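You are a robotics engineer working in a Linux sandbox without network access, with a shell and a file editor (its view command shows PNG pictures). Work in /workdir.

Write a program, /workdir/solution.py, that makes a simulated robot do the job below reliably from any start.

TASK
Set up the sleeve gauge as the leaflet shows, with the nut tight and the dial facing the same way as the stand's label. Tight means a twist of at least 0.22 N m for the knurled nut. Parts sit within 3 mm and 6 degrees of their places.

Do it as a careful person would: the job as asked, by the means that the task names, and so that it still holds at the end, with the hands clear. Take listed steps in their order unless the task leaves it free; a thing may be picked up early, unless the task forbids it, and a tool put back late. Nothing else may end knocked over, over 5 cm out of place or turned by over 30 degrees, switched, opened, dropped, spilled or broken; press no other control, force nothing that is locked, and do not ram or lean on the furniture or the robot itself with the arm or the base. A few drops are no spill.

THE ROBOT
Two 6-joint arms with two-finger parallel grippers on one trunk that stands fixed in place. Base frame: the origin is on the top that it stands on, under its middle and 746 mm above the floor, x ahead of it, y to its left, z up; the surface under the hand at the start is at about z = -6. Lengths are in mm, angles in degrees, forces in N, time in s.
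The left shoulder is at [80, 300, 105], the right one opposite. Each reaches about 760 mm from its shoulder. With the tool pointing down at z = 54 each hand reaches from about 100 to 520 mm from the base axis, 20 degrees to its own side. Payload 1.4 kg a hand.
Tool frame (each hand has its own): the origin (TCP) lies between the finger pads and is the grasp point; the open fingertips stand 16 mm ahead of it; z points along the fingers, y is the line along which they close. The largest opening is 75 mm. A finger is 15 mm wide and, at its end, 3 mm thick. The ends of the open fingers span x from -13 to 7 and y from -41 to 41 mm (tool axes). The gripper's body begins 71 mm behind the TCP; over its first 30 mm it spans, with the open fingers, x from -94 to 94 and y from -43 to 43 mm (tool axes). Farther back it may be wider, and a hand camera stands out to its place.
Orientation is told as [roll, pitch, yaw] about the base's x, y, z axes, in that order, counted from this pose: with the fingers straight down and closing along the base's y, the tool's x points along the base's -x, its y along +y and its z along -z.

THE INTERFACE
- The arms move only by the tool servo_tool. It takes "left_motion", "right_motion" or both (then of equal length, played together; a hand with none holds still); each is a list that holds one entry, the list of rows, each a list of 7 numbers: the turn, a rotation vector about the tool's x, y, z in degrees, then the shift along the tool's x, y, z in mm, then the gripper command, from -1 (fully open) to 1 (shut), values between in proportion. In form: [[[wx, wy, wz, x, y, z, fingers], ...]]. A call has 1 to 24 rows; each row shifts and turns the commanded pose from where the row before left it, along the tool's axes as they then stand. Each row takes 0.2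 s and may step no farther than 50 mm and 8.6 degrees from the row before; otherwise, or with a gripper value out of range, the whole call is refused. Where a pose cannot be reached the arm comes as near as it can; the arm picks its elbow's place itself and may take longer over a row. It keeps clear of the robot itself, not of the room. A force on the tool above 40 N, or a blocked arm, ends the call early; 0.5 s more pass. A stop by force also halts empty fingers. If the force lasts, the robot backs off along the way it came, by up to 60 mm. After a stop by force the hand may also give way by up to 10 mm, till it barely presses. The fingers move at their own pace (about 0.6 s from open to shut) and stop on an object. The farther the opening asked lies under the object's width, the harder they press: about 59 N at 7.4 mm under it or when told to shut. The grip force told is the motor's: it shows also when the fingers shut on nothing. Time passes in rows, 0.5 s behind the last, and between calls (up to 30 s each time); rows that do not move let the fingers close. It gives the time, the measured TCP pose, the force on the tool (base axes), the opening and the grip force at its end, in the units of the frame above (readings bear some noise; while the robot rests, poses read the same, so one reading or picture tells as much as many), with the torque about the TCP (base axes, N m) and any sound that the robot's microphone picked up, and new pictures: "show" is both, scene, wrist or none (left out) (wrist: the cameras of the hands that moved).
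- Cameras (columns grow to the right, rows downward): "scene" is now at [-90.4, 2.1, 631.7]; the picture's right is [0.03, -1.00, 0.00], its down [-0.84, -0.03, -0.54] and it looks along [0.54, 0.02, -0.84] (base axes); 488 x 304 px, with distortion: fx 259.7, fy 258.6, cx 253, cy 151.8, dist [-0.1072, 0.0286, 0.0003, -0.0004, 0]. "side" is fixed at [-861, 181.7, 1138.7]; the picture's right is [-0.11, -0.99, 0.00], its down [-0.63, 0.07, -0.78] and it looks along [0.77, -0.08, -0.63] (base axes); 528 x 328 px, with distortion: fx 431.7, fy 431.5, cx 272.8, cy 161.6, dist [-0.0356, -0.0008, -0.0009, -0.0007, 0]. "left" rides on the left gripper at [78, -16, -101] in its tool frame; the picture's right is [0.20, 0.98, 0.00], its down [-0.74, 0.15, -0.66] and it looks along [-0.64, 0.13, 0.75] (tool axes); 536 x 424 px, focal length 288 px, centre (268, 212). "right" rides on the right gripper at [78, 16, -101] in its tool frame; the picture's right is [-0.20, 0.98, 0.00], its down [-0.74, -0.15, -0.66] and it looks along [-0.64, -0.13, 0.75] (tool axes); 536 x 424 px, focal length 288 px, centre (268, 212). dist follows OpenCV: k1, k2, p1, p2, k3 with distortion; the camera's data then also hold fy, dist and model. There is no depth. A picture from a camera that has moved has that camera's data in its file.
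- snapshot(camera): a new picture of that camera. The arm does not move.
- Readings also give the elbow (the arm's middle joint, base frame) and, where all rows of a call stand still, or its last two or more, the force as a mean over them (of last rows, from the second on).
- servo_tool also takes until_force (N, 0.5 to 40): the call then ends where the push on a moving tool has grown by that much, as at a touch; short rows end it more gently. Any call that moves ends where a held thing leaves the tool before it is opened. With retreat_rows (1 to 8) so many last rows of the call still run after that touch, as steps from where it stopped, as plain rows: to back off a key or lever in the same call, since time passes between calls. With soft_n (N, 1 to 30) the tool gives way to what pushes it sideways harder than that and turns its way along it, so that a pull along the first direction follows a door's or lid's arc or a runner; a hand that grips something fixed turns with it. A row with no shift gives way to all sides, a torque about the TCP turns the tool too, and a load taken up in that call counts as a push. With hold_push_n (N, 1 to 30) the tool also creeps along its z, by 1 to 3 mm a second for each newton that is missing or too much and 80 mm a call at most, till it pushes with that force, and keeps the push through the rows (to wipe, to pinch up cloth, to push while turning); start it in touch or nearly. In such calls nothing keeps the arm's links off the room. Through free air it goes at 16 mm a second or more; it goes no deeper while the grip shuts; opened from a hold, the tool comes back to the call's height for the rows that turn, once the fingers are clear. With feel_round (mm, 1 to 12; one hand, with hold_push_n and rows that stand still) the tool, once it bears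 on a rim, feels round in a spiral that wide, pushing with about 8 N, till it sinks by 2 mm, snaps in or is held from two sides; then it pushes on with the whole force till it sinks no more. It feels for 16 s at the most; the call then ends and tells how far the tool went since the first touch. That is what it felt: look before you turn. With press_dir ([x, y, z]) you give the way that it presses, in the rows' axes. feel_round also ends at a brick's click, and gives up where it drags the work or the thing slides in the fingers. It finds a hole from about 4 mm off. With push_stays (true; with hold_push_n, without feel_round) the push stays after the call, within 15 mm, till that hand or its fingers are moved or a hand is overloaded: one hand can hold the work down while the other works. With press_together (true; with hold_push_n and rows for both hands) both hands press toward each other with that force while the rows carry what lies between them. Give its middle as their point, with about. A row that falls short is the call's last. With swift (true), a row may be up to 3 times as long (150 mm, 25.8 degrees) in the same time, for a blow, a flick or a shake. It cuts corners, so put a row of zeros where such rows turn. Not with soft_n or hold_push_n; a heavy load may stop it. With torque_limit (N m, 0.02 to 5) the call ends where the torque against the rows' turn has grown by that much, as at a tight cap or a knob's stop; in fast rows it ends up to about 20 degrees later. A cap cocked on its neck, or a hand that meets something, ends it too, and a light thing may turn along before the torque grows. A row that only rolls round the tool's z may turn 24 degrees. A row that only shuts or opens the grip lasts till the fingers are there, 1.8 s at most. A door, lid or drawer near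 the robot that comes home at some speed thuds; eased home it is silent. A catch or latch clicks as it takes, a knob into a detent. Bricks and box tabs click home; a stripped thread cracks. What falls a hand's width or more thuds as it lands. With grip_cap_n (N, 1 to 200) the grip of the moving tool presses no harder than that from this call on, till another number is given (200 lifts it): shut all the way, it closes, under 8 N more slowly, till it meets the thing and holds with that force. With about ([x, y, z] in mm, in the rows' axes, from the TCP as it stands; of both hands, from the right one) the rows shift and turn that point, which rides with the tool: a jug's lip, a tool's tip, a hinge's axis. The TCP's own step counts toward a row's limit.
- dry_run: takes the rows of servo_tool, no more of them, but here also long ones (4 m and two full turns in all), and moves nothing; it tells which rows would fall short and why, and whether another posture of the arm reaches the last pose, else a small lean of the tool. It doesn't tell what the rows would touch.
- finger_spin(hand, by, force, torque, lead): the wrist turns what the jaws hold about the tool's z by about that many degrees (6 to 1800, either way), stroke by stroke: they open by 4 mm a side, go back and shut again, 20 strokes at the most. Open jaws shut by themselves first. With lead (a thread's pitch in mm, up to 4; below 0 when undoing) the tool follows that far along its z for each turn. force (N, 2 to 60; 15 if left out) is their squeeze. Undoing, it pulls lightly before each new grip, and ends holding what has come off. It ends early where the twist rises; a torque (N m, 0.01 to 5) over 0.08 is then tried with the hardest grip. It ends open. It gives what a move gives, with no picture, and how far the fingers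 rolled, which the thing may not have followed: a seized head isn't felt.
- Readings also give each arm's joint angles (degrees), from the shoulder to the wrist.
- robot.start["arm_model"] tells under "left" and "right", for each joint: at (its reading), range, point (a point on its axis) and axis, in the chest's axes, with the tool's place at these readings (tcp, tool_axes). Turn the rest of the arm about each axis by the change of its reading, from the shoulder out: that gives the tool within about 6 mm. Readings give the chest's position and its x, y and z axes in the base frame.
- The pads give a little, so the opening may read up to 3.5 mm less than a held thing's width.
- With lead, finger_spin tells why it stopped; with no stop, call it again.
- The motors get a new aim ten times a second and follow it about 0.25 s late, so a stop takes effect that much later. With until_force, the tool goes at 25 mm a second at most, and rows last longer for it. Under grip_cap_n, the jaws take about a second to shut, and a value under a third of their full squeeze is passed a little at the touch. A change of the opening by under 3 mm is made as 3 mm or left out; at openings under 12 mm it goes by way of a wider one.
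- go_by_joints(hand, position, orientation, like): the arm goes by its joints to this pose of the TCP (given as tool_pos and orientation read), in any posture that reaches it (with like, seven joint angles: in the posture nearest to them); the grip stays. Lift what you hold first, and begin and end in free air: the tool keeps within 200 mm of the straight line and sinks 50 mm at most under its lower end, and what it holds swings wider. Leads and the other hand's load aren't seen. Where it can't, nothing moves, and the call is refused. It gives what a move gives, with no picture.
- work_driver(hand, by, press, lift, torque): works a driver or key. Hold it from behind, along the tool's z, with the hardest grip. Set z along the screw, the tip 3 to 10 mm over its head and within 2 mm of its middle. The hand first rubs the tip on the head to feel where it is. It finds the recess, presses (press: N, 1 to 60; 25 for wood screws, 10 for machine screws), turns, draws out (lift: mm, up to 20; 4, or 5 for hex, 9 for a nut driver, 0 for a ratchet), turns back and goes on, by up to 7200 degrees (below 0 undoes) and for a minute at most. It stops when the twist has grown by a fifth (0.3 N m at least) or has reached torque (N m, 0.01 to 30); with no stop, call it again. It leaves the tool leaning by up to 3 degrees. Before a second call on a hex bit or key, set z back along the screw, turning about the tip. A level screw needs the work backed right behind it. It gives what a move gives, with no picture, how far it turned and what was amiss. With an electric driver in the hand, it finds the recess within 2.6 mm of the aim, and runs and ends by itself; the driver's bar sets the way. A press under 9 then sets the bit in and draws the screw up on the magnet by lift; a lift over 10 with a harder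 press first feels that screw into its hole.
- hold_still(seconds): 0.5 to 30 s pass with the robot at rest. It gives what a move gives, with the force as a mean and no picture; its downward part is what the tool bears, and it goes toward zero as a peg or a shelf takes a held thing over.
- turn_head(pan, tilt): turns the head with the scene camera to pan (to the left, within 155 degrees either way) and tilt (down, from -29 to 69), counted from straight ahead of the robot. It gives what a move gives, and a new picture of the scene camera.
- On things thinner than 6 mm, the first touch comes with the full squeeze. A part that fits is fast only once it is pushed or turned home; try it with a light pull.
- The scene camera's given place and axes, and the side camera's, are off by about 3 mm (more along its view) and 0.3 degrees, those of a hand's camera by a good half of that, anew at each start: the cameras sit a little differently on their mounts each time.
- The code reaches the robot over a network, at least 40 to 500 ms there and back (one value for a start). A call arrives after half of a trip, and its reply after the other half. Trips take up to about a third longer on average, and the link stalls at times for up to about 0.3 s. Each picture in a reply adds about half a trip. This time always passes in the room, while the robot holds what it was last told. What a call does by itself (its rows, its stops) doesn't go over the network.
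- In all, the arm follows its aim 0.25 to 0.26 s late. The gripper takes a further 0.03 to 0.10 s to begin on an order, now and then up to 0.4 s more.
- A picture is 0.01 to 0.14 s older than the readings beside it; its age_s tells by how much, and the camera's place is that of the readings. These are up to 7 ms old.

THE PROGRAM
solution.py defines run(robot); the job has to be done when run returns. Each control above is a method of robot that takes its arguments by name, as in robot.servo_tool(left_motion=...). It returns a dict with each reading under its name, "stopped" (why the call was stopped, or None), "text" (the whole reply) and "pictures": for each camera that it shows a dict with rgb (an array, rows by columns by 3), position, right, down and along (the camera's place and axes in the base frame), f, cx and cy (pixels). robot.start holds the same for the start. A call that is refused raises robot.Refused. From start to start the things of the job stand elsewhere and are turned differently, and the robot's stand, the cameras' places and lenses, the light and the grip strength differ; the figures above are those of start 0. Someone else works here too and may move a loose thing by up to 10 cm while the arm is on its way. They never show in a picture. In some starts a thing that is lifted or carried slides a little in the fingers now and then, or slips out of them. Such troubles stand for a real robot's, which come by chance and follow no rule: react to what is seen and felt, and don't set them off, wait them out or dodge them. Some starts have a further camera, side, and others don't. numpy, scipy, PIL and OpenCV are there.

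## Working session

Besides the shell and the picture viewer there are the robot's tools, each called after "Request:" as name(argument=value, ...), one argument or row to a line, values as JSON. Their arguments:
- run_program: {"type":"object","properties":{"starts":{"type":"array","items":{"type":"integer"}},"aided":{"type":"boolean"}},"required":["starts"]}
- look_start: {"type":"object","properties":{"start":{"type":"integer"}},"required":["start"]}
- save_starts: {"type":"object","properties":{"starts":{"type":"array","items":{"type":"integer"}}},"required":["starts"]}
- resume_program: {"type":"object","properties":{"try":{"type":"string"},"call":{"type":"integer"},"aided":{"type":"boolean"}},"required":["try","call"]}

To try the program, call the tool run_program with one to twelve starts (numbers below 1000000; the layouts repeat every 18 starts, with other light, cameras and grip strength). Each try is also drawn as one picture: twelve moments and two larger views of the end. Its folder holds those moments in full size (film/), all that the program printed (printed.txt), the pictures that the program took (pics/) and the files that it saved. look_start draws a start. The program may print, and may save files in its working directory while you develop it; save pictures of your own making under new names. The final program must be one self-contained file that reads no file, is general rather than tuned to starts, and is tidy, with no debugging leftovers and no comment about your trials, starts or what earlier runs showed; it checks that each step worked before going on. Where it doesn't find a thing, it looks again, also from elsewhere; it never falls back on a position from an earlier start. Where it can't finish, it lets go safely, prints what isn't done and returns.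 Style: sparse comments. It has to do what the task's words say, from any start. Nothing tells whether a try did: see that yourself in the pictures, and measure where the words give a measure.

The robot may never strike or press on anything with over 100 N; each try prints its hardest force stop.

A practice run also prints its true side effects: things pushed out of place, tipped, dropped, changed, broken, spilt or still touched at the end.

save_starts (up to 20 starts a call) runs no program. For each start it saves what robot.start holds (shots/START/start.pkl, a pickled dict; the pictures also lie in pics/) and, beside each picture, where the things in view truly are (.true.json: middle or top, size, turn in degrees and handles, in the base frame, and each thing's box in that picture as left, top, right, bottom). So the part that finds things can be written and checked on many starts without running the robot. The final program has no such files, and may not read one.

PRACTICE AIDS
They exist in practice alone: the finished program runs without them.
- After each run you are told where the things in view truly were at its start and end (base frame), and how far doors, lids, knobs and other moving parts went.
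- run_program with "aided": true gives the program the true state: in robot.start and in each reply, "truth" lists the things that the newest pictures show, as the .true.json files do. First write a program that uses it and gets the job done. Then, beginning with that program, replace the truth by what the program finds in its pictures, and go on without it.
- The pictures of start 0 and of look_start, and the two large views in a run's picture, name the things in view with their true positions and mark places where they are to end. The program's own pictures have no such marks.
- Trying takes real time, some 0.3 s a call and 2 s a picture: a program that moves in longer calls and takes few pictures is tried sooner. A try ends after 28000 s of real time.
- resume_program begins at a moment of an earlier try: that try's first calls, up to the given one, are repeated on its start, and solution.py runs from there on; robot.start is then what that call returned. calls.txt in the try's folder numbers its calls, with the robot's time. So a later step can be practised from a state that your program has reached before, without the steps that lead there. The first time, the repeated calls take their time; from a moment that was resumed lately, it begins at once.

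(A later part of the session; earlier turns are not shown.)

```bash
cd /workdir && cat src/f_arm.py src/g_room.py
```

```text
# ------------------------------------------------------------------ motion

class Arm(Linkage):
    """Drives one arm; `aim` is the commanded posture, `q` the one that is read."""

    DRAG = np.array([0.3, 0.8, 0.5, 0.55, 0.48, 0.38])

    def __init__(self, robot, hand):
        super().__init__(hand, robot.start)
        self.robot, self.reply = robot, robot.start
        self.q = self.aim = joints_for(self.base, self.reported(robot.start))
        self.side, self.opening, self.adrift = 0.0, 75.0, False
        self.load, self.hold, self.barred = None, None, np.zeros((0, 6))

    @property
    def tool(self):
        return self.frames(self.q, self.side)[-1]

    @property
    def width(self):
        return self.reply[f'{self.hand}_gripper_width']

    @property
    def twist(self):
        return self.reply[f'{self.hand}_moment'][2]

    def balls(self, q, opening, links=(2, 3)):
        frames = self.frames(q)
        groups = [(frames[-1], hand_balls(opening, self.out))] + [(frames[k], np.array(LINK_BALLS[k])) for k in links]
        return np.concatenate([apply(F, b[:, :3]) for F, b in groups], -2), np.concatenate([b[:, 3] for _, b in groups])

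    def read(self, reply, aims=()):
        """Takes in a reply, and follows which side of its gear play the first joint is on."""
        motor, self.reply, self.q = self.q[0], reply, joints_for(self.base, self.reported(reply))
        for aim, drag in [(a[0], self.DRAG[0] + 0.15) for a in aims] + [(self.q[0], 0)]:
            moved = np.clip(motor, aim - drag, aim + drag) - motor
            motor += moved
            self.side = np.clip(self.side + moved / max(0.03, -self.error[self.PLAY]), -1, 1)

    def motion(self, aims):
        poses = chain(self.base, np.vstack([self.aim, *aims]))[-1]
        return {f'{self.hand}_motion': [[[*map(float, turn_of(D)), *map(float, D[:3, 3]), float(1 - self.opening / 37.5)]
                                         for D in inv(poses[:-1]) @ poses[1:]]]}

    def send(self, aims, **options):
        self.read(self.robot.servo_tool(**self.motion(aims), **options), aims)
        self.aim = np.array(aims[-1])
        if self.reply['stopped']:
            self.aim, self.adrift = self.q, 'now the measured one' not in self.reply['stopped']
            raise Setback(f"the {self.hand} arm {self.reply['stopped']}")
        if 'short by' in self.reply['text']:
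            self.aim, self.adrift, self.barred = self.q, True, np.vstack([self.barred, self.q])
            raise Setback(f'the {self.hand} arm fell short')

    def permits(self, postures):
        """Asks the robot whether it would go this way, and remembers where it would not."""
        path = filled(np.vstack([self.aim, *postures]), 1)
        path = path[np.linspace(0, len(path) - 1, 25).astype(int)]
        try:
            short = re.search(r'\(row (\d+)', self.robot.dry_run(**self.motion(path[1:]))['text'])
        except self.robot.Refused:
            return True
        if short:
            note('    BARRED', path[int(short[1])].round(), short[1], short.string[short.end():][:50])
            self.barred = np.vstack([self.barred, path[int(short[1])]])
        return not short

    def risk(self, q):
        """About 1 for each barred posture that is near."""
        return np.exp(-(((q[:, None] - self.barred) / [10, 10, 12, 12, 12, 25]) ** 2).sum(2)).sum(1)

    def follow(self, postures, pace=1.0):
        """Runs through the postures, easing in and out."""
        path = filled(np.vstack([self.aim, *postures]), 1)
        poses = chain(self.base, path)[-1]
        steps = np.diff(poses, axis=0)
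        turns = np.degrees(norm(steps[:, :3, :3], axis=(1, 2))) / np.sqrt(2)
        rows = np.r_[0, np.cumsum(np.max([norm(steps[:, :3, 3], axis=1) / 30, turns / 5.4,
                                          abs(np.diff(path, axis=0)).max(1) / 6], 0))] / pace
        calls = int(rows[-1] / 23) + 1
        t = np.linspace(0, 1, int(rows[-1] / calls) + 2)[1:]
        for call in range(calls):
            at = (call + t * t * (3 - 2 * t)) * rows[-1] / calls
            self.send(np.array([np.interp(at, rows, joint) for joint in path.T]).T)

    def posture(self, tool):
        q = self.joints(tool, self.side)
        if self.room(q).min() < 0:
            raise Setback(f'the {self.hand} arm cannot reach there')
        return q

    def glide(self, tool, pace=0.4):
        """A straight move, with the aim leading each joint by its friction."""
        start = self.tool
        way = gap(start, tool)
        self.trail([nudge(start, way * t) for t in np.linspace(0, 1, int(norm(way) / 4) + 2)[1:]], pace)

    def trail(self, tools, pace):
        path = self.posture(np.array(tools))
        lead, aims = np.clip(self.aim - self.q, -self.DRAG, self.DRAG), []
        for before, q in zip([self.q, *path], path):
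            lead = np.clip(lead + 5 * (q - before), -self.DRAG, self.DRAG)
            aims.append(np.clip(q + lead, *self.limits))
        self.follow(aims, pace)

    def correct(self, tool, point=PAD, firmness=0.7):
        """One step toward a pose. It moves as few joints as will do, since each one stops a little off."""
        frames = self.frames(self.q, self.side)
        at = apply(frames[-1], point)
        weight = np.array([0.8, 0.8, 0.8, 1, 1, 0.6])
        J = self.influence(frames, 0, 0, at)[:, :6] * weight[:, None]
        miss = np.r_[gap(frames[-1], tool)[:3], apply(tool, point) - at] * weight
        used = np.array(list(itertools.product((0, 1), repeat=6)))[1:]
        steps = np.linalg.pinv(J * used[:, None]) @ miss * used
        scatter = (norm(J, axis=0) * [0.09, 0.1, 0.14, 0.1, 0.08, 0.08]) ** 2
        step = steps[np.argmin(((steps @ J.T - miss) ** 2).sum(1) + used @ scatter + 0.02 * (steps ** 2).sum(1))]
        way = np.sign(step)
        step[0] -= self.error[self.PLAY] * (way[0] - self.side) * abs(way[0])
        lead = self.aim - self.q
        lead = np.where(way, way * np.clip(way * lead, 0.9 * self.DRAG, self.DRAG + firmness),
                        np.clip(lead, -0.8 * self.DRAG, 0.8 * self.DRAG))
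        self.follow([np.clip(self.q + step + lead, *self.limits)], 0.15)

    def settle(self, tool, point=PAD, tolerance=1.0, tries=6):
        for _ in range(tries):
            miss = apply(tool, point) - apply(self.tool, point)
            if norm(miss) < tolerance and norm(gap(self.tool, tool)[:3]) < 1.2 * tolerance:
                return True
            self.correct(tool, point)
        return False

    def grip(self, opening):
        self.opening = min(opening, 75.0)
        self.send([self.aim] * 3)

    def relax(self):
        self.follow([self.q + np.clip(self.aim - self.q, -self.DRAG / 2, self.DRAG / 2)], 0.4)

    def regain(self):
        """After a stop, sets the robot's own aim to a known pose again."""
        if self.adrift:
            note('    REGAIN', self.aim - self.q)
            position, orientation, like = (list(map(float, self.reply[f'{self.hand}_{key}']))
                                           for key in ('tool_pos', 'orientation', 'joint angles'))
            try:
                reply = self.robot.go_by_joints(hand=self.hand, position=position, orientation=orientation, like=like)
            except self.robot.Refused:
                return
            self.aim, self.adrift = self.q, False
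            self.read(reply)

    def picture(self):
        self.send([self.aim], show='wrist')
        return self.reply['pictures'][self.hand]


# ---------------------------------------------------------------- planning

PARK = np.array([0, -30, 12, -6, 0, 0.0])
GUARD = 16  # the robot keeps about this far from itself


class Room:
    """Distance to the nearest obstacle; solids count from their top down to the table."""

    CORNER, CELL, FAR = np.array([-330, -780, 0]), 3, 78

    def __init__(self, solids, balls=(), within=None, margin=0):
        self.field = np.full((420, 520, 190), self.FAR, np.uint8) if within is None else within.field.copy()
        for solid in solids:
            low, block = self.window(solid.min(0) * [1, 1, 0] - margin, solid.max(0) + margin)
            free = np.ones(block.shape[:2], np.uint8)
            if block.size:
                cells = np.rint((solid - self.CORNER) / self.CELL - low).astype(np.int32)
                cv2.fillConvexPoly(free, cv2.convexHull(cells[:, [1, 0]].copy()), 0)
                aside = cv2.distanceTransform(free, cv2.DIST_L2, 5).clip(0, 99) * self.CELL
                above = (np.arange(block.shape[2], dtype=np.float32) * self.CELL - float(solid[:, 2].max())).clip(0)
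                distance = np.sqrt(aside[..., None] ** 2 + above ** 2) + 0.5 - margin
                np.minimum(block, distance.clip(0), out=block, casting='unsafe')
        for centre, radius in zip(*balls):
            low, block = self.window(centre - radius, centre + radius)
            cells = np.ogrid[tuple(map(slice, block.shape))]
            square = sum((i * self.CELL + d).astype(np.float32) ** 2 for i, d in zip(cells, self.CORNER + low * self.CELL - centre))
            np.minimum(block, (np.sqrt(square) - float(radius)).clip(0), out=block, casting='unsafe')

    def window(self, low, high):
        low, high = (((p - self.CORNER) / self.CELL).astype(int).clip(0) for p in (low - self.FAR, high + self.FAR))
        return low, self.field[tuple(map(slice, low, high))]

    def distance(self, points):
        cells = np.rint((points - self.CORNER) / self.CELL).astype(int)
        return self.field.ravel()[np.ravel_multi_index(np.moveaxis(cells, -1, 0), self.field.shape, 'clip')]

    def clearances(self, arm, q, opening):
        """Free space round each of the arm's balls in these postures."""
        centres, radii = arm.balls(q, opening)
        free = np.minimum(self.distance(centres), centres[..., 2]) - radii
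        hand = slice(len(hand_balls(0, 0)))
        local = apply(inv(arm.frames(q)[1]), centres[:, hand])
        local[..., 2] -= local[..., 2].clip(0, LINKS[2, 2])
        from_upper_arm = norm(local, axis=-1) - radii[hand] - 48
        from_upper_arm[:, :-3] -= GUARD
        free[:, hand] = np.minimum(free[:, hand], from_upper_arm)
        return free

    def clearance(self, arm, q):
        free = self.clearances(arm, q, arm.width).min(1)
        if arm.load:
            points = apply(arm.frames(q)[-1] @ arm.hold, arm.load.shape.edges[::len(arm.load.shape.edges) // 90, :3])
            free = np.minimum(free, np.minimum(self.distance(points), points[..., 2]).min(1))
        return free

    def route(self, arm, goal):
        """The shortest of some ways to a posture that stays clear of everything."""
        start, rise = arm.q, -np.eye(6)[1]
        ends = [(start + rise * a, goal + rise * b) for a, b in itertools.product((0, 5, 12, 22, 35), repeat=2)]
        tucked = [np.r_[q[0], PARK[1:4], 0, q[5]] for q in (start, (start + goal) / 2, goal)]
        rng = np.random.default_rng(0)
        detours = [[], tucked[1:2], tucked[::2]] + [[q] for q in tucked[1] + rng.normal(size=(12, 6)) * 22]
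        routes = [np.array([start, a, *detour, b, goal]) for a, b in ends for detour in detours]
        routes.sort(key=lambda r: norm(np.diff(r, axis=0), axis=1).sum())
        margins, tight = self.clearance(arm, np.array([start, goal])), []
        risks = arm.risk(np.array([start, goal])).max() + 0.6
        for route in routes:
            path = filled(route, 1.5)
            if arm.room(route[1:]).min() < min(0, arm.room(start)) or arm.risk(path).max() > risks:
                continue
            needed = np.minimum(margins - 3 + norm(path[:, None] - [start, goal], axis=2), 22).min(1)
            spare = (self.clearance(arm, path) - needed).min()
            if spare >= 0 and arm.permits(route[1:]):
                return route[1:]
            if -4 < spare < 0:
                tight.append((spare, route[1:]))
        for _, route in sorted(tight, key=lambda option: -option[0])[:4]:
            if arm.permits(route):
                return route
        arm.barred = np.vstack([arm.barred, goal])
        raise Setback(f'there is no clear way for the {arm.hand} arm')

    def vantage(self, arm, point, distance, earlier=()):
        """The cost and posture of a good look at a point, unlike the earlier camera poses."""
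        azimuth, tilt, roll, stretch = np.random.default_rng(0).uniform((0, 0, 0, 0.9), (360, 60, 360, 1.4), (5000, 4)).T
        tools = spin(Z, azimuth) @ spin(Y, tilt) @ spin(Z, roll) @ pose(DOWN)
        sight = apply(tools, [unit([-0.45, 0.1 * arm.out, 0.9])])[:, 0]
        eyes = point - sight * distance * stretch[:, None]
        tools[:, :3, 3] = eyes - (tools @ arm.camera)[:, :3, 3]
        q = arm.joints(tools)
        cost = norm((q - arm.q) * [1, 1, 1, 1, 1, 0.5], axis=1) / 90 + (angle(sight, -Z) / 35) ** 4 + 2 * stretch
        for T in earlier:
            cost += 2 * np.exp(-(angle(sight, point - T[:3, 3]) / 30) ** 2) + 0.4 * (tools @ arm.camera)[:, :3, 0] @ T[:3, 0]
        rays = point - sight[:, None] * np.linspace(70, distance * 0.9, 10)[:, None]
        cost += 0.2 * (25.0 - self.distance(rays).min(1)).clip(0) + 10 * arm.risk(q)
        good = np.flatnonzero(arm.room(q) > 4)
        good = good[self.clearance(arm, q[good]) > 25] if len(good) else good
        if not len(good):
            return np.inf, None
        best = good[cost[good].argmin()]
        return cost[best], q[best]

    def stations(self, arm, poses, grasps, widths, lift, margin=3.0):
        """Cost (poses by grasps) of holding a part there, with room to come straight down by lift."""
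        tools = poses[:, None] @ grasps
        cost = np.full(tools.shape[:2], np.inf)
        for width in np.unique(widths):
            where = np.nonzero((tools[..., 2, 2] < -0.25) & (abs(tools[..., 2, 1]) < 0.6) & (widths == width))
            q = arm.rough_joints(up(np.array([0, 0.5, 1]) * lift)[:, None] @ tools[where])
            room = arm.room(q).min(0)
            where, room = tuple(w[room > margin] for w in where), room[room > margin]
            if not len(room):
                continue
            T = tools[where]
            q = np.nan_to_num(arm.joints(T))
            free = self.clearances(arm, q, min(width + 12, 75))
            tips, rest = free[:, :6].min(1), free[:, 6:].min(1)
            floor = apply(T, FINGERTIP)[..., 2].min(1) - abs(T[:, 2, 1]) * (width / 2 + 6)
            value = ((angle(T[:, :3, 2], -Z) / 30) ** 2 + (T[:, 2, 1] / 0.2) ** 2 + 1.5 * np.exp((margin - room) / 4)
                     + 4 * np.exp(-rest / 5) + np.exp(-tips / 3) + (q[:, 4] / 65) ** 6 + (q[:, 2].clip(None, 0) / 55) ** 6
                     + 8 * arm.risk(q))
            cost[where] = np.where((floor > margin / 2 - 1) & (tips > margin / 2 - 2.6) & (rest > margin - 3), value, np.inf)
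        return cost
```

```bash
cd /workdir && cat src/h_scene.py
```

```text
# --------------------------------------------------------------- the scene

SURVEY = np.array([[10, -20, 10, -11, -20, 55], [-45, -5, -10, -6, -5, 70], [-63, -20, 15, -11, -10, 70],
                   [-63, -20, 20, -11, 45, -105], [-35, -5, 5, -11, 30, -105], [-10, 0, 0, -6, 30, -110],
                   [-5, -10, 25, -26, 35, -105]], float)
TABLE = np.moveaxis(np.mgrid[-90:810:3, -720:720:3, 0:1][..., 0], 0, 2).astype(np.float32)


def ramp(value, low, high):
    return np.clip((value - low) / (high - low), 0, 1)


def likeness(colour, hues):
    """How much brightness, redness and yellowness (logarithms, against the table) look like a material."""
    bright, red, yellow = np.moveaxis(hues, -1, 0)
    warm = red + yellow
    black = ramp(bright, -0.4, -0.9) * ramp(warm, 0.25, 0.05)
    return {'blue': lambda: ramp(warm, -0.3, -0.5) * ramp(yellow, -0.05, -0.2),
            'red': lambda: ramp(red, 0.4, 0.7),
            'wood': lambda: ramp(warm, 0.15, 0.35) * ramp(red, 0.6, 0.4),
            'brass': lambda: ramp(yellow, 0.2, 0.6) * ramp(red, 0.6, 0.4),
            'black': lambda: np.maximum(black, 0.5 * ramp(warm, -0.1, -0.25)),
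            'dial': lambda: np.maximum(black, ramp(warm, -0.03, -0.12) * ramp(bright, -0.3, 0.1)),
            'steel': lambda: ramp(warm, -0.04, -0.18),
            'table': lambda: ramp(np.hypot(red, yellow), 0.14, 0.07)}[colour]()


class HandView(View):
    def __init__(self, arm):
        super().__init__(arm.picture())
        self.arm, self.q, self.side = arm, arm.q, arm.side
        self.cover([apply(inv(arm.camera), solid) for solid in hand_solids(arm.width)], 3)
        self.place()

    def place(self):
        self.T = self.arm.frames(self.q, self.side)[-1] @ self.arm.camera

    def hues(self):
        r, g, b = np.moveaxis(np.log(cv2.GaussianBlur(self.rgb, (0, 0), 1) + 10), 2, 0)
        return np.dstack([g - float(np.percentile(g[self.clear > 0], 70)), r - g, g - b])

    def looks_like(self, colour, points):
        uv = self.project(points)
        return likeness(colour, sample(self.hues, uv) - self.arm.table_hue), self.shows(uv)

    def worth(self, points, others=()):
        """How well the view shows these points."""
        seen = self.shows(self.project(points))
        for shape, T in others:
            seen[seen] = ~shape.hides(apply(inv(T), points[seen]), apply(inv(T), self.T[:3, 3]))
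        return seen.mean() ** 2 * 300 / norm(points.mean(0) - self.T[:3, 3])


class Scene:
    """What is known of the table, and the looking that keeps it up to date."""

    def __init__(self, robot):
        self.robot = robot
        self.arms = [Arm(robot, hand) for hand in ('left', 'right')]
        self.calibration = Calibration(self.arms)
        self.parts = catalogue()
        self.vee, self.sleeve, self.spacer, self.beam, self.washer, self.nut, self.dial = self.parts
        self.stand, self.leaflet = Thing('stand', STAND, 'blue'), Thing('leaflet', LEAFLET, None)
        self.holder, self.rest = Thing('dial holder', HOLDER, 'wood'), Thing('sleeve rest', REST, 'wood')
        self.stand.rests = [up(PLATE)]
        self.things = [self.stand, self.leaflet, self.holder, self.rest, *self.parts]
        self.views, self.bare = [], None
        self.feet = Shape([], MAST + [apply(arm.base @ up(-100), solid) for arm in self.arms
                                      for solid in (tube(0, 52, 0, 145) + box(0, 0, 84, 204, 0, 8)).solids])
        unknown = box(350, 0, 700, 1400, 0, 100) + box(750, 0, 560, 1400, 0, 268) + box(750, 0, 660, 1400, 0, 170)
        self.body = Room(self.feet.solids, margin=GUARD)
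        self.fixed = Room(unknown.solids, within=self.body)

    def other(self, arm):
        return self.arms[arm is self.arms[0]]

    def others(self, *but):
        poses = {thing: thing.T for thing in self.things} | {a.load: a.tool @ a.hold for a in self.arms if a.load}
        return [(thing.shape, T) for thing, T in poses.items() if T is not None and thing not in but]

    def room(self, arm, *but):
        """What one arm has to keep clear of while the other one is parked."""
        loose = self.others(self.leaflet, self.stand, arm.load, *but)
        centres, radii = self.other(arm).balls(PARK, 75, (1, 2, 3))
        return Room([apply(T, solid) for shape, T in loose for solid in shape.solids], (centres, radii + GUARD), self.fixed)

    def move(self, arm, q):
        if abs(q - arm.aim).max() > 0.01:
            arm.follow(self.room(arm).route(arm, q))
            arm.adrift |= abs(arm.aim - arm.q).max() > 2.5
            arm.regain()

    def inspect(self, point, distance, count, arms=None, earlier=()):
        """Pictures of a point from different sides."""
        views, rooms = [], {arm: self.room(arm) for arm in arms or self.arms}
        for _ in range(count):
            eyes = [view.T for view in (*earlier, *views)]
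            options = [(*room.vantage(arm, point, distance, eyes), arm) for arm, room in rooms.items()]
            _, q, arm = min(options, key=lambda option: option[0] + np.allclose(option[2].aim, PARK))
            if q is not None:
                self.move(self.other(arm), PARK)
                arm.opening = 75.0
                self.move(arm, q)
                views.append(self.look(arm))
        return views

    def look(self, arm):
        self.views = self.views[-15:] + [HandView(arm)]
        return self.views[-1]

    def recalibrate(self, rounds=2):
        self.calibration.solve(rounds)
        for view in self.views:
            view.place()

    def best_views(self, views, thing, centre, count):
        points = np.vstack([circle(r * thing.radius, 8) for r in (0.4, 0.9)]) + centre
        blocks = [(self.feet, np.eye(4))] + [(LEAFLET, self.leaflet.T)] * (self.leaflet.T is not None)
        worth = np.array([view.worth(points, blocks) for view in views])
        return [views[i] for i in np.argsort(-worth)[:count] if worth[i] > max(0.08, 0.3 * worth.max())]

    def chart(self, views, colour, height):
        """A map of the table that tells where the views show this material."""
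        found, shown = 0, 0.3
        for view in views:
            like, seen = view.looks_like(colour, TABLE + Z * height)
            weight = seen * (400 / norm(TABLE - view.T[:3, 3], axis=2)) ** 2
            found, shown = found + like * weight, shown + weight
        return (found / shown).astype(np.float32)

    def taken(self, *but):
        """A map of the table that tells where known things stand."""
        mask = np.zeros(TABLE.shape[:2], np.uint8)
        for shape, T in self.others(*but) + [(self.feet, np.eye(4))]:
            for solid in shape.solids:
                cells = np.rint((apply(T, solid) - TABLE[0, 0]) / 3).astype(np.int32)
                cv2.fillConvexPoly(mask, cv2.convexHull(cells[:, [1, 0]].copy()), 1)
        return cv2.dilate(mask, np.ones((5, 5))) > 0

    def blobs(self, views, thing, count):
        """Likely places for a thing, by its colour."""
        size = np.ptp(apply(thing.rests[0], thing.shape.corners), axis=0)
        chart = self.chart(views, thing.colour, min(0.7 * size[2], 25))
        taken, blur = self.taken(thing, self.rest), np.sqrt(size[0] * size[1]) / 10
        chart[taken] = 0
        chart = (cv2.GaussianBlur(chart, (0, 0), blur) - cv2.GaussianBlur(chart, (0, 0), 2.5 * blur)) * ~taken
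        peaks = (chart == ndimage.maximum_filter(chart, 15)) & (chart > 0.04)
        return TABLE[peaks][np.argsort(-chart[peaks])[:count]].astype(float)

    def judge(self, views, thing, T, spread):
        """Fits a thing in each view by itself; gives a score for edges and colour, and the fits."""
        others = [(shape, at) for shape, at in self.others(thing) if norm((at - T)[:3, 3]) < 220]
        fits = [Fit([view], thing.shape, T, spread, others) for view in views]
        counts = np.array([fit.count for fit in fits]) + 1e-6
        likes = [view.looks_like(thing.colour, apply(fit.T, thing.inside)) for view, fit in zip(views, fits)]
        colour = sum(like @ seen for like, seen in likes) / (sum(seen.sum() for _, seen in likes) + 1)
        edges = counts @ [fit.score for fit in fits] / max(counts.sum(), 40)
        return edges * min(1, 0.3 + 1.5 * colour), list(zip(views, fits)), edges, colour

    def locate(self, views, thing, places, rests, radius=18, spread=(1, 1, 4, 4, 4, 3)):
        """The best score, pose and fits for a thing lying in one of these ways near one of these places."""
        guesses = []
        for place in places:
            near = self.best_views(views, thing, place + Z * 15, 4)
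            for k, rest in enumerate(rests * bool(near)):
                usual = 1 if k == 0 else 0.85
                found = search(near[:3], thing.shape, flat(place, thing.headings(rest)) @ rest, radius, count=2)
                guesses += [(match * usual, usual, T, near) for match, T in found]
        best = (0, None, [])
        for match, usual, T, near in sorted(guesses, key=lambda g: -g[0])[:5]:
            fit = Fit(near, thing.shape, T, [0.01, 0.01, 5, 5, 5, 0.01], self.others(thing))
            score, fits, edges, colour = self.judge(near, thing, fit.T, spread)
            score *= usual * min(1, 0.5 + fit.score)
            note('   ', thing.name, fit.T[:3, 3].round(), f'{heading(fit.T[:3, 0]):.0f} match {match:.2f} joint {fit.score:.2f} edges {edges:.2f} colour {colour:.2f} n {len(near)} = {score:.2f}')
            best = max(best, (score, fit.T, fits), key=lambda b: b[0])
        return best

    def adopt(self, thing, T, fits):
        thing.T, thing.level = T, True
        for view, fit in fits:
            if fit.score > 0.33 and fit.count > 30:
                self.calibration.add(view, thing.mark, fit)
        self.recalibrate(3)
        if thing is self.sleeve and abs(T[2, 3] - thing.rests[0][2, 3]) < 1:
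            self.rest.T = flat(thing.T[:3, 3] * [1, 1, 0], heading(thing.T[:3, 2]) + 90)

    def find_stand(self, arm):
        """The arm is not calibrated yet, so each view is searched by itself."""
        stand, spread = self.stand, [3, 3, 4, 12, 12, 12]
        views = [view for view in self.views if view.arm is arm]
        places = self.blobs(self.views, stand, 3) if stand.T is None else [stand.T[:3, 3] * [1, 1, 0]]
        for place in places:
            found = 0
            for view in self.best_views(views, stand, place, 5):
                yaws = every(5) if stand.T is None else heading(stand.T[:3, 0]) + np.arange(-8, 9, 4)
                guesses = search([view], STAND, flat(place + Z * PLATE, yaws), 56, 4)
                fit = max((Fit([view], STAND, T, spread, reach=12) for _, T in guesses), key=lambda f: f.score)
                note('    stand', arm.hand, fit.T[:3, 3].round(), f'{heading(fit.T[:3, 0]):.0f} match {guesses[0][0]:.2f} {fit.score:.2f}', fit.count)
                if fit.score > 0.36 and fit.count > 120:
                    if stand.T is None:
                        stand.T = flat(np.r_[fit.T[:2, 3], PLATE], heading(fit.T[:3, 0]))
                    self.calibration.add(view, stand.mark, fit)
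                    self.recalibrate(6)
                    found, place = found + 1, stand.T[:3, 3] * [1, 1, 0]
            if found:
                return True
        return False

    def find_leaflet(self):
        """Its printed face is the one large patch that is full of edges."""
        across, along = np.mgrid[-1.2:1.3:0.3, -0.12:1.13:0.248].reshape(2, -1)
        points = np.outer(across, X * 210) + np.outer(along, [0, 162, 262]) - Y * 96
        sign = np.where((abs(across) < 1) & (abs(along - 0.5) < 0.5), 1, -0.7)
        places = np.mgrid[420:860:20, -460:470:24, 0:1].reshape(3, -1).T
        poses = flat(places[:, None], np.arange(-170, -9, 8)).reshape(-1, 4, 4)
        points, score = apply(poses, points), 0
        for view in self.views:
            busy = cv2.blur((np.hypot(view.du, view.dv)[..., 0] > 4 + view.grain) * view.clear * np.float32(1), (21, 21))
            uv = view.project(points)
            score = score + ((np.minimum(sample(busy, uv), 0.3) - 0.15) * view.shows(uv)) @ sign
        T = poses[score.argmax()]
        views = [view for view in self.views if len(view.trace(LEAFLET, T)[0]) > 30]
        if views:
            T = search(views, LEAFLET, T @ spin(Z, np.arange(-12, 13, 2)), 48, 4)[0][1]
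            fit = Fit(views, LEAFLET, T, [0.01, 0.01, 2, 8, 8, 0.01])
            note('    leaflet', score.max(), fit.score, gap(poses[score.argmax()], fit.T))
            self.leaflet.T = fit.T

    def sweep(self):
        """Pictures of the whole table."""
        views = []
        for arm in self.arms:
            self.move(self.other(arm), PARK)
            for q in SURVEY * [arm.out, 1, 1, 1, arm.out, arm.out]:
                self.move(arm, q)
                views.append(self.look(arm))
            uvs = [(view, view.project(TABLE[70:200:3, 110:370:3])) for view in views[-len(SURVEY):]]
            arm.table_hue = np.median(np.vstack([sample(v.hues, uv)[v.shows(uv)] for v, uv in uvs]), 0) * [0, 1, 1]
        return views

    def survey(self):
        for arm in self.arms:
            arm.check_mount(self.robot.start['pictures'][arm.hand])
            arm.follow([np.r_[arm.q[0], PARK[1:]], PARK])
        views = self.sweep()
        for arm in self.arms:
            self.find_stand(arm)
        self.find_leaflet()
        if self.stand.T is None:
            raise Setback('the stand is not in sight')
        self.bare = self.chart(views, 'table', 0) > 0.3
        for thing in (self.beam, self.holder, self.spacer, self.sleeve, self.dial, self.vee, self.nut):
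            score, T, fits = self.locate(views, thing, self.blobs(views, thing, 4), thing.rests[:2])
            if score > 0.3:
                self.adopt(thing, T, fits)
        solids = STAND.moved(self.stand.T).solids
        if self.leaflet.T is not None:
            solids += (LEAFLET + box(0, 336, 1600, 400, 0, 600)).moved(self.leaflet.T).solids
        self.fixed = Room(solids, within=self.body)
        for arm in self.arms[::-1]:
            for view in self.inspect(apply(self.stand.T, Z * 20), 230, 3, [arm]):
                self.sight(view, self.stand, 3)

    def sight(self, view, thing, doubt=1.0):
        """Measures a thing afresh where it is expected; gives its pose as this view has it."""
        spread, others = np.array([0.3, 0.3, 2, 3, 3, 1.2]) * doubt, self.others(thing)
        fits = [Fit([view], thing.shape, thing.T, spread * scale, others, reach) for scale, reach in ((0.4, 5), (1, 12))]
        if max(fit.score for fit in fits) < 0.36:
            for _, T in search([view], thing.shape, [thing.T], 20, 2):
                fits.append(Fit([view], thing.shape, T, spread * 2, others, 12))
                fits[-1].score -= 0.06
        fit = max(fits, key=lambda f: f.score)
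        note('    sight', thing.name, f'{fit.score:.2f} n{fit.count}', gap(thing.T, fit.T), 'WIDE' * (fits.index(fit) > 1))
        if fit.score < 0.25 or fit.count < 25:
            return None
        if not thing.level:
            return fit.blend(view, thing.T, np.eye(6))
        local = inv(view.T) @ fit.T
        self.calibration.add(view, thing.mark, fit)
        self.recalibrate()
        fit.T = view.T @ local
        miss = gap(thing.T, fit.T)
        surprise = miss @ np.linalg.solve(fit.doubt(view) + Calibration.NOISE, miss)
        return fit.blend(view, thing.T, max(3, surprise / 6) * Calibration.NOISE)

    def leads(self, part):
        """Places where a part may be: where it was last, then what ever wider looks suggest."""
        if part is self.washer and part.T is None and self.holder.T is not None:
            part.T = self.holder.T @ shift(40, 0, 25)
        if part.T is not None:
            last = part.T[:3, 3]
            yield last, not part.level
            views = self.inspect(last, 360, 2)
            score, T, _ = self.locate(views, part, self.blobs(views, part, 6), part.rests)
            if score > 0.2:
                yield T[:3, 3], False
        views = self.sweep()
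        places = self.blobs(views, part, 8)
        score, T, _ = self.locate(views, part, places, part.rests)
        if score > 0.2:
            yield T[:3, 3], False
        for place in places[:4]:
            yield place + Z * 20, True

    def locate_askew(self, views, part, place):
        """As locate, for a part that may lean in any way."""
        rng = np.random.default_rng(0)
        poses = pose(Rotation.from_quat(rng.normal(size=(300 if part.round else 2500, 4))).as_matrix(), place)
        poses = list(poses) + [part.T] * (part.T is not None)
        for radius, step, count, scatter in ((20, 4, 14, 7), (8, 4, 6, 3), (4, 2, 4, 0)):
            found = [T for _, T in search(views, part.shape, poses, radius, step, count, level=False)]
            poses = found + [nudge(T, np.r_[d, 0, 0, 0]) for T in found for d in rng.normal(size=(60, 3)) * scatter]
        fit = max((Fit(views, part.shape, T, [5] * 6, self.others(part)) for T in found), key=lambda f: f.score)
        note('    askew', part.name, fit.T[:3, 3], fit.T[:3, 2], fit.score, self.judge(views, part, fit.T, [2] * 6)[::2])
        return self.judge(views, part, fit.T, [2] * 6)[0], fit.T

    def find(self, part):
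        """Makes sure of a part's pose by a close look from two sides."""
        for place, askew in self.leads(part):
            views = self.inspect(place, 210, 2)
            rests = part.rests
            if part.T is not None and part.level:
                rests = [shift(*-part.T[:2, 3], 0) @ part.T] + rests
            score, T, fits = self.locate(views, part, [place * [1, 1, 0]], rests, 24)
            if askew:
                tilted_score, tilted = self.locate_askew(views + self.inspect(place, 260, 1, earlier=views), part, place)
                if tilted_score > max(0.42, score + 0.08):
                    part.T, part.level = tilted, False
                    return
            if score > 0.38:
                return self.adopt(part, T, fits)
        raise Setback(f'the {part.name} is not in sight')
```

```bash
cd /workdir && cat src/i_job.py src/j_job.py
```

```text
# ---------------------------------------------------------------- handling

HOVER = 55


class Site:
    """A place for a part: `seat` in the frame of the thing `base`, or on the table if there is none.
    The part meets it `entry` above the seat, and is let go `drop` above it."""

    def __init__(self, base, seat, entry=0.0, drop=0.0, cost=0.0):
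        self.base, self.seat, self.entry, self.drop, self.cost = base, seat, entry, drop, cost
        self.lift = entry + 14 if base else 30

    @property
    def T(self):
        return self.base.T @ self.seat if self.base else self.seat


class Handling(Scene):
    """Taking parts and putting them down."""

    def stopovers(self, part):
        """Free places where a part can be laid down and taken anew."""
        free = cv2.distanceTransform((self.bare & ~self.taken(part)).astype(np.uint8), cv2.DIST_L2, 5) * 3
        reach = np.sort([norm(TABLE[..., :2] - arm.base[:2, 3], axis=2) for arm in self.arms], 0)
        merit = np.minimum(free - min(part.radius, 40) - 15, 40) * (abs(reach[0] - 345) < 125) / (1 + reach[1] / 200)
        rests = [rest for rest in part.rests if apply(rest, part.shape.corners)[:, 2].min() < 0.1]
        sites = []
        for _ in range(8):
            if merit.max() > 0:
                spot = TABLE.reshape(-1, 3)[merit.argmax()].astype(float)
                merit *= norm(TABLE - spot, axis=2) > 100
                sites += [Site(None, flat(spot, yaw) @ rest, cost=2.0 * (k > 0))
                          for k, rest in enumerate(rests) for yaw in part.headings(rest) if yaw % 30 == 0]
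        sites = [site for site in sites
                 if sample(free, (apply(site.T, part.shape.corners) - TABLE[0, 0])[:, 1::-1] / 3).min() > 12]
        if part is self.dial:
            holes = [(self.holder, (-35, 0, 63), 5.0), (self.stand, part.seat[:3, 3], 3.0)]
            sites += [Site(base, flat(at, yaw) @ spin(X, 90), part.entry, cost=cost)
                      for base, at, cost in holes if base.T is not None for yaw in every(10)]
        return sites

    def plan(self, part, goal):
        """The next carry on the cheapest way to the goal: arm, grasp, site, and how the part is
        counted among its like poses at either end."""
        rooms = [self.room(arm, part) for arm in self.arms]
        here = Site(None, part.T, cost=np.inf)
        here.lift = HOVER
        sites, table = [], []
        for more in (lambda: [here, goal], lambda: self.stopovers(part)):
            for site in more():
                sites.append(site)
                table.append([room.stations(arm, up(site.drop) @ site.T @ part.alike, part.grasps, part.widths, site.lift)
                              for arm, room in zip(self.arms, rooms)])
            costs, extra = np.min(table, 2), np.array([site.cost for site in sites])
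            ahead = np.where(np.arange(len(sites)) == 1, 0, np.inf)
            for _ in range(4):
                onward = costs + (ahead + extra)[:, None, None]
                total = costs + onward.min(0) + part.costs + 4
                ahead = np.minimum(ahead, total.min((1, 2)))
            if ahead[0] < 15:
                break
        if not np.isfinite(ahead[0]):
            raise Setback(f'the {part.name} cannot be taken where it lies')
        a, g = np.unravel_index(total[0].argmin(), total[0].shape)
        n = onward[:, a, g].argmin()
        note(f'  plan {part.name} {self.arms[a].hand} grasp {g} site {n} cost {ahead[0]:.1f} pick {costs[0, a, g]:.1f} put {costs[n, a, g]:.1f}')
        return self.arms[a], g, sites[n], *(part.alike[table[k][a][:, g].argmin()] for k in (0, n))

    def approved_plan(self, part, goal):
        """A plan whose two ends the robot is willing to go to."""
        for _ in range(8):
            arm, g, site, taken_as, put_as = plan = self.plan(part, goal)
            self.move(self.other(arm), PARK)
            try:
                ways = [arm.posture(up(np.array([lift, 0])) @ T @ part.grasps[g])
                        for T, lift in ((part.T @ taken_as, HOVER), (site.T @ put_as, site.lift))]
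                if all(arm.permits([*self.room(arm).route(arm, way[0]), way[1]]) for way in ways):
                    break
            except Setback:
                pass
        return plan

    def reach(self, arm, part, grasp, width):
        """Brings the open fingers round a part, looking on the way; gives the part's pose."""
        self.move(self.other(arm), PARK)
        arm.opening = 75.0
        self.move(arm, arm.posture(up(HOVER) @ part.T @ grasp))
        for height in (HOVER / 2, 4):
            T = self.sight(self.look(arm), part)
            if T is None:
                raise Setback(f'the {part.name} has been moved')
            arm.opening = min(width + 16, 75.0)
            arm.glide(up(height) @ T @ grasp)
        arm.settle(T @ grasp)
        return T

    def take(self, arm, part, g, like):
        grasp, width = like @ part.grasps[g], part.widths[g]
        T = self.reach(arm, part, grasp, width)
        held = inv(T @ like) @ arm.tool @ pose(p=PAD)
        meant = part.grasps[g] @ pose(p=PAD)
        note('  grasp miss', gap(T @ grasp, arm.tool), 'tilt', angle(arm.tool[:3, 2], -Z).round())
        arm.grip(0)
        note('  width', arm.width)
        if abs(arm.width + 1 - width) > 4:
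            arm.grip(width + 16)
            raise Setback(f'the fingers did not close on the {part.name}')
        # Closing fingers square the part up and centre it between them.
        across = meant[:3, 1]
        held = nudge(held, np.r_[np.degrees(np.cross(held[:3, 1], across)), across * ((meant - held)[:3, 3] @ across)])
        if part.level and norm((T - self.stand.T)[:2, 3]) > 90:
            part.origins = [Site(None, T, drop=1.0, cost=-0.5)]
        arm.load, arm.hold, part.T = part, pose(p=PAD) @ inv(held), None
        arm.glide(up(HOVER - 5) @ arm.tool)

    def check_hold(self, arm, view):
        """Measures how the part sits in the fingers."""
        tool, part = arm.tool, arm.load
        axes = np.kron(np.eye(2), tool[:3, :3])
        firm, slid = (axes * np.square(spread) @ axes.T for spread in ([0.5, 0.6, 0.5, 0.7, 0.3, 0.7], [1, 6, 1, 4, 0.4, 4]))
        fits = [Fit([view], part.shape, tool @ arm.hold, spread, self.others(part), reach)
                for spread, reach in ((firm, 6), (slid, 16))]
        moved = fits[1].score > fits[0].score + 0.06
        note('    hold', part.name, f'{fits[0].score:.2f} n{fits[0].count}', gap(arm.hold, inv(tool) @ fits[0].T), *[f'SLID {fits[1].score:.2f}', gap(arm.hold, inv(tool) @ fits[1].T)] * int(moved))
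        arm.hold = inv(tool) @ fits[int(moved)].blend(view, tool @ arm.hold, slid if moved else firm)

    def line_up(self, arm, site, like, aside):
        """Brings the held part just above its site; gives the tool's pose for the seat and the part's foot."""
        for height in (site.entry + 7, site.entry + 3)[:1 + bool(site.base)]:
            view = self.look(arm)
            self.check_hold(arm, view)
            base = self.sight(view, site.base) if site.base else None
            T = pose(p=aside) @ (site.T if base is None else base @ site.seat) @ like
            tool = T @ inv(arm.hold)
            foot = apply(inv(tool), np.r_[T[:2, 3], apply(T, arm.load.shape.corners)[:, 2].min()])
            note('    off', gap(up(height) @ T, arm.tool @ arm.hold))
            arm.settle(up(height) @ tool, foot, 0.6 if site.base else 1.5)
        return tool, foot

    def lower(self, arm, tool, foot, bottom):
        """Lowers the held part step by step; gives the height at which it stopped."""
        def height():
            return (apply(arm.tool, foot) - apply(tool, foot))[2]
        level = height()
        while height() > bottom + 0.7 and level > height() - 6:
            level = min(level - (2.5 if level > bottom + 2 else 1.5), height() - 1)
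            arm.correct(up(level) @ tool, foot)
            fine(f'      level {level:.1f}', apply(arm.tool, foot) - apply(tool, foot), gap(tool, arm.tool)[:3], np.array(arm.reply[arm.hand + '_force']))
        return height()

    def put(self, arm, site, like):
        self.move(arm, arm.posture(up(site.lift) @ site.T @ like @ inv(arm.hold)))
        for aside in [np.zeros(3)] * 2 + list(circle(1.3, 5)):
            tool, foot = self.line_up(arm, site, like, aside)
            left = self.lower(arm, tool, foot, site.drop)
            note('  lowered', arm.load.name, f'{left - site.drop:.1f}', apply(arm.tool, foot) - apply(tool, foot), 'tilt', angle(arm.tool[:3, 2], -Z).round())
            if left < site.drop + 3:
                if site.drop:
                    arm.settle(up(site.drop) @ tool, foot, 0.8)
                return
            note('  BLOCKED')
            arm.glide(up(max(4, site.entry + 7 - left)) @ arm.tool)
        raise Setback(f'the {arm.load.name} does not go in')

    def release(self, arm, T):
        arm.relax()
        arm.load.T, arm.load.level, arm.load = T, True, None
        arm.grip(arm.width + 16)
        self.withdraw(arm)

    def set_aside(self, arm):
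        """Puts down what the hand holds, wherever that is easiest."""
        part, room, options = arm.load, self.room(arm), []
        for site in self.stopovers(part) + part.origins:
            costs = room.stations(arm, site.T @ part.alike, inv(arm.hold)[None], np.array([arm.width]), site.lift, 1)
            options.append((costs.min() + 10 * site.cost, site, part.alike[costs.argmin()]))
        cost, site, like = min(options, key=lambda option: option[0], default=(np.inf, None, None))
        if not np.isfinite(cost):
            raise Setback(f'there is no place to put the {part.name} down')
        self.put(arm, site, like)
        self.release(arm, site.T @ like)

    def recover(self):
        """After a setback, gets the hands empty and out in the open."""
        for arm in self.arms:
            arm.regain()
            if arm.load:
                arm.grip(0)
                if arm.width < 4:
                    arm.load.T, arm.load.level, arm.load = arm.tool @ arm.hold, False, None
            if arm.load:
                self.withdraw(arm)
                self.set_aside(arm)
            elif self.room(arm).clearance(arm, arm.q[None])[0] < 12:
                arm.relax()
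                arm.grip(arm.opening if arm.opening > arm.width - 2 else arm.width + 16)
                self.withdraw(arm)

    def withdraw(self, arm):
        """Takes the hand straight up, or back along its fingers, as far as it reaches."""
        tool = arm.tool
        for length, back in itertools.product((45, 30, 15), (0, 0.5, 2)):
            goal = pose(p=length * unit(Z - back * tool[:3, 2])) @ tool
            if arm.room(arm.joints(goal)) > 0.5:
                return arm.glide(goal)


# ----------------------------------------------------------------- the job

PITCH, TIGHT = 1.75, 0.3


class Job(Handling):
    """The leaflet's steps, each one checked and tried again if need be."""

    def seated(self, part, views):
        """Whether the views show a part in its seat, rather than somewhere near it."""
        seat, others = self.stand.T @ part.seat, self.others(part)
        fit = Fit(views, part.shape, seat, [0.02, 0.02, 2, 2, 2, 0.1], others)
        rival = max((Fit(views, part.shape, up(h) @ seat, [3] * 6, others, 12) for h in (0, 6)), key=lambda f: f.score)
        miss = gap(seat, (rival if rival.score > fit.score + 0.12 else fit).T)
        note('  seated', part.name, f'{fit.score:.2f} n{fit.count}', gap(seat, fit.T)[2:], f'{rival.score:.2f}', gap(seat, rival.T))
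        if part.round:
            miss[:3] = np.cross(miss[:3], seat[:3, 2])
        part.level = fit.score > 0.25 and norm(miss[3:]) < 2.3 and norm(miss[:3] / [8, 8, 4]) < 1
        part.T = fit.T if part.level else rival.T
        return part.level

    def views_of(self, part, arm):
        """Two views of a part's seat, each placed by the stand as it shows there."""
        views = [self.look(arm)]
        views += self.inspect((self.stand.T @ part.seat)[:3, 3], 200, 1, earlier=views)
        seen = [(view, inv(T) @ view.T) for view in views if (T := self.sight(view, self.stand)) is not None]
        for view, eye in seen:
            view.T = self.stand.T @ eye
        return views

    def about_stud(self, tool, degrees):
        axis = self.stand.T @ self.nut.seat
        return axis @ spin(Z, degrees) @ inv(axis) @ tool

    def arc(self, arm, room, tool, lift):
        """How far the tool can swing about the stud either way, at this height and lifted."""
        yaws = np.arange(-235, 236, 5)
        low, high = (arm.joints(self.about_stud(up(h) @ tool, yaws)) for h in (0, lift))
        free = room.clearances(arm, np.nan_to_num(low), 50)
        good = (arm.room(low) > 4) & (arm.room(high) > 3) & (free[:, 6:].min(1) > 0) & (free[:, 30:].min(1) > 10)
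        runs = ndimage.label(good | (yaws == 0))[0]
        return yaws[runs == runs[yaws == 0]][[0, -1]]

    def stroke(self, arm, degrees):
        """Turns the held nut clockwise; tells whether it came tight."""
        start, effort = arm.tool, 0.0
        for steps in np.linspace(0, degrees, 4 * (degrees // 21 + 1) + 1)[1:].reshape(-1, 4):
            arm.trail(up(-1 - steps * PITCH / 360) @ self.about_stud(start, -steps), 1)
            if arm.twist > TIGHT:
                arm.send([arm.aim] * 4)
            (note if arm.twist > 0.2 else fine)('      twist', steps[-1], arm.twist, arm.aim - arm.q, arm.reply[f'{arm.hand}_gripper_force'])
            effort = effort + arm.twist - TIGHT if arm.twist > TIGHT else 0.0
            if effort > 0.25:
                break
        arm.relax()
        return effort > 0.08

    def start_nut(self, arm, site, like):
        low, high = self.arc(arm, self.room(arm), site.T @ like @ inv(arm.hold), site.lift)
        high = min(high - 5, max(0, low + 120))
        self.put(arm, site, spin(Z, high) @ like)
        self.stroke(arm, high - low - 5)
        self.release(arm, site.T)
        return high - low

    def run_nut_down(self, turned):
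        nut, options = self.nut, []
        seat = self.stand.T @ nut.seat
        for arm in self.arms:
            room = self.room(arm, nut)
            costs = room.stations(arm, seat @ nut.alike, nut.grasps, nut.widths, 30)
            for g in np.flatnonzero(np.isfinite(costs.min(0)) & (nut.costs == 0)):
                tool = seat @ nut.alike[costs[:, g].argmin()] @ nut.grasps[g]
                low, high = self.arc(arm, room, tool, 30)
                span = min(high - low - 5, 180)
                options.append((span - 5 * costs[:, g].min(), span, arm, self.about_stud(tool, (low + high + span) / 2)))
        _, span, arm, tool = max(options, key=lambda option: option[0])
        note('  strokes', arm.hand, span, 'tilt', angle(tool[:3, 2], -Z).round(), 'first', turned)
        self.move(self.other(arm), PARK)
        arm.opening = 52.0
        self.move(arm, arm.posture(up(30) @ tool))
        tight = 0
        while turned < (nut.entry + 6) * 360 / PITCH:
            start = up(max(0, nut.entry - turned * PITCH / 360)) @ tool
            arm.settle(start)
            arm.grip(28)
            if abs(arm.width - 35) > 3:
                break
            tight = tight + 1 if self.stroke(arm, span) else 0
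            arm.grip(52)
            if tight == 2:
                note('  tight after', turned)
                nut.T = seat
                self.withdraw(arm)
                return arm
            back = (heading(start[:3, 1]) - heading(arm.tool[:3, 1]) + 30) % 360 - 30
            arm.trail(self.about_stud(start, np.linspace(-back, 0, 30)), 1)
            turned += back
        raise Setback('the nut does not come tight')

    def attempt(self, part):
        """One carry of a part toward its seat; tells whether it is seated after that."""
        goal = Site(self.stand, part.seat, part.entry, part.drop)
        if part is self.nut:
            goal = Site(self.stand, up(part.entry) @ part.seat, 2)
        self.find(part)
        offset = (part.T - goal.T)[:3, 3]
        if part is self.nut and norm(offset[:2]) < 3 and angle(part.T[:3, 2], Z) < 12:
            arm = self.run_nut_down(-offset[2] * 360 / PITCH)
            return self.seated(part, self.views_of(part, arm))
        arm, g, site, taken_as, put_as = self.approved_plan(part, goal)
        self.take(arm, part, g, taken_as)
        if part is self.nut and site is goal:
            arm = self.run_nut_down(self.start_nut(arm, site, put_as))
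        else:
            self.put(arm, site, put_as)
            self.release(arm, site.T)
        return site is goal and self.seated(part, self.views_of(part, arm))

    def install(self, part):
        if part is self.dial:
            views = self.views_of(part, min(self.arms, key=lambda arm: np.allclose(arm.aim, PARK)))
            if self.seated(self.beam, views):
                part.seat[:2, 3] = apply(inv(self.stand.T) @ self.beam.T, X * -75)[:2]
                note('  hole', part.seat[:2, 3])
        troubled = False
        for _ in range(7):
            try:
                if troubled:
                    self.recover()
                troubled = False
                if self.attempt(part):
                    return
            except (Setback, self.robot.Refused) as trouble:
                print(f'{part.name}: {trouble}'[:90])
                note('SETBACK', trouble)
                troubled = True
        raise Setback(f'the {part.name} could not be fitted')


def run(robot):
    job = Job(robot)
    job.survey()
    for part in job.parts:
        note('==', part.name)
        job.install(part)
    for arm in job.arms:
        job.move(arm, PARK)
```

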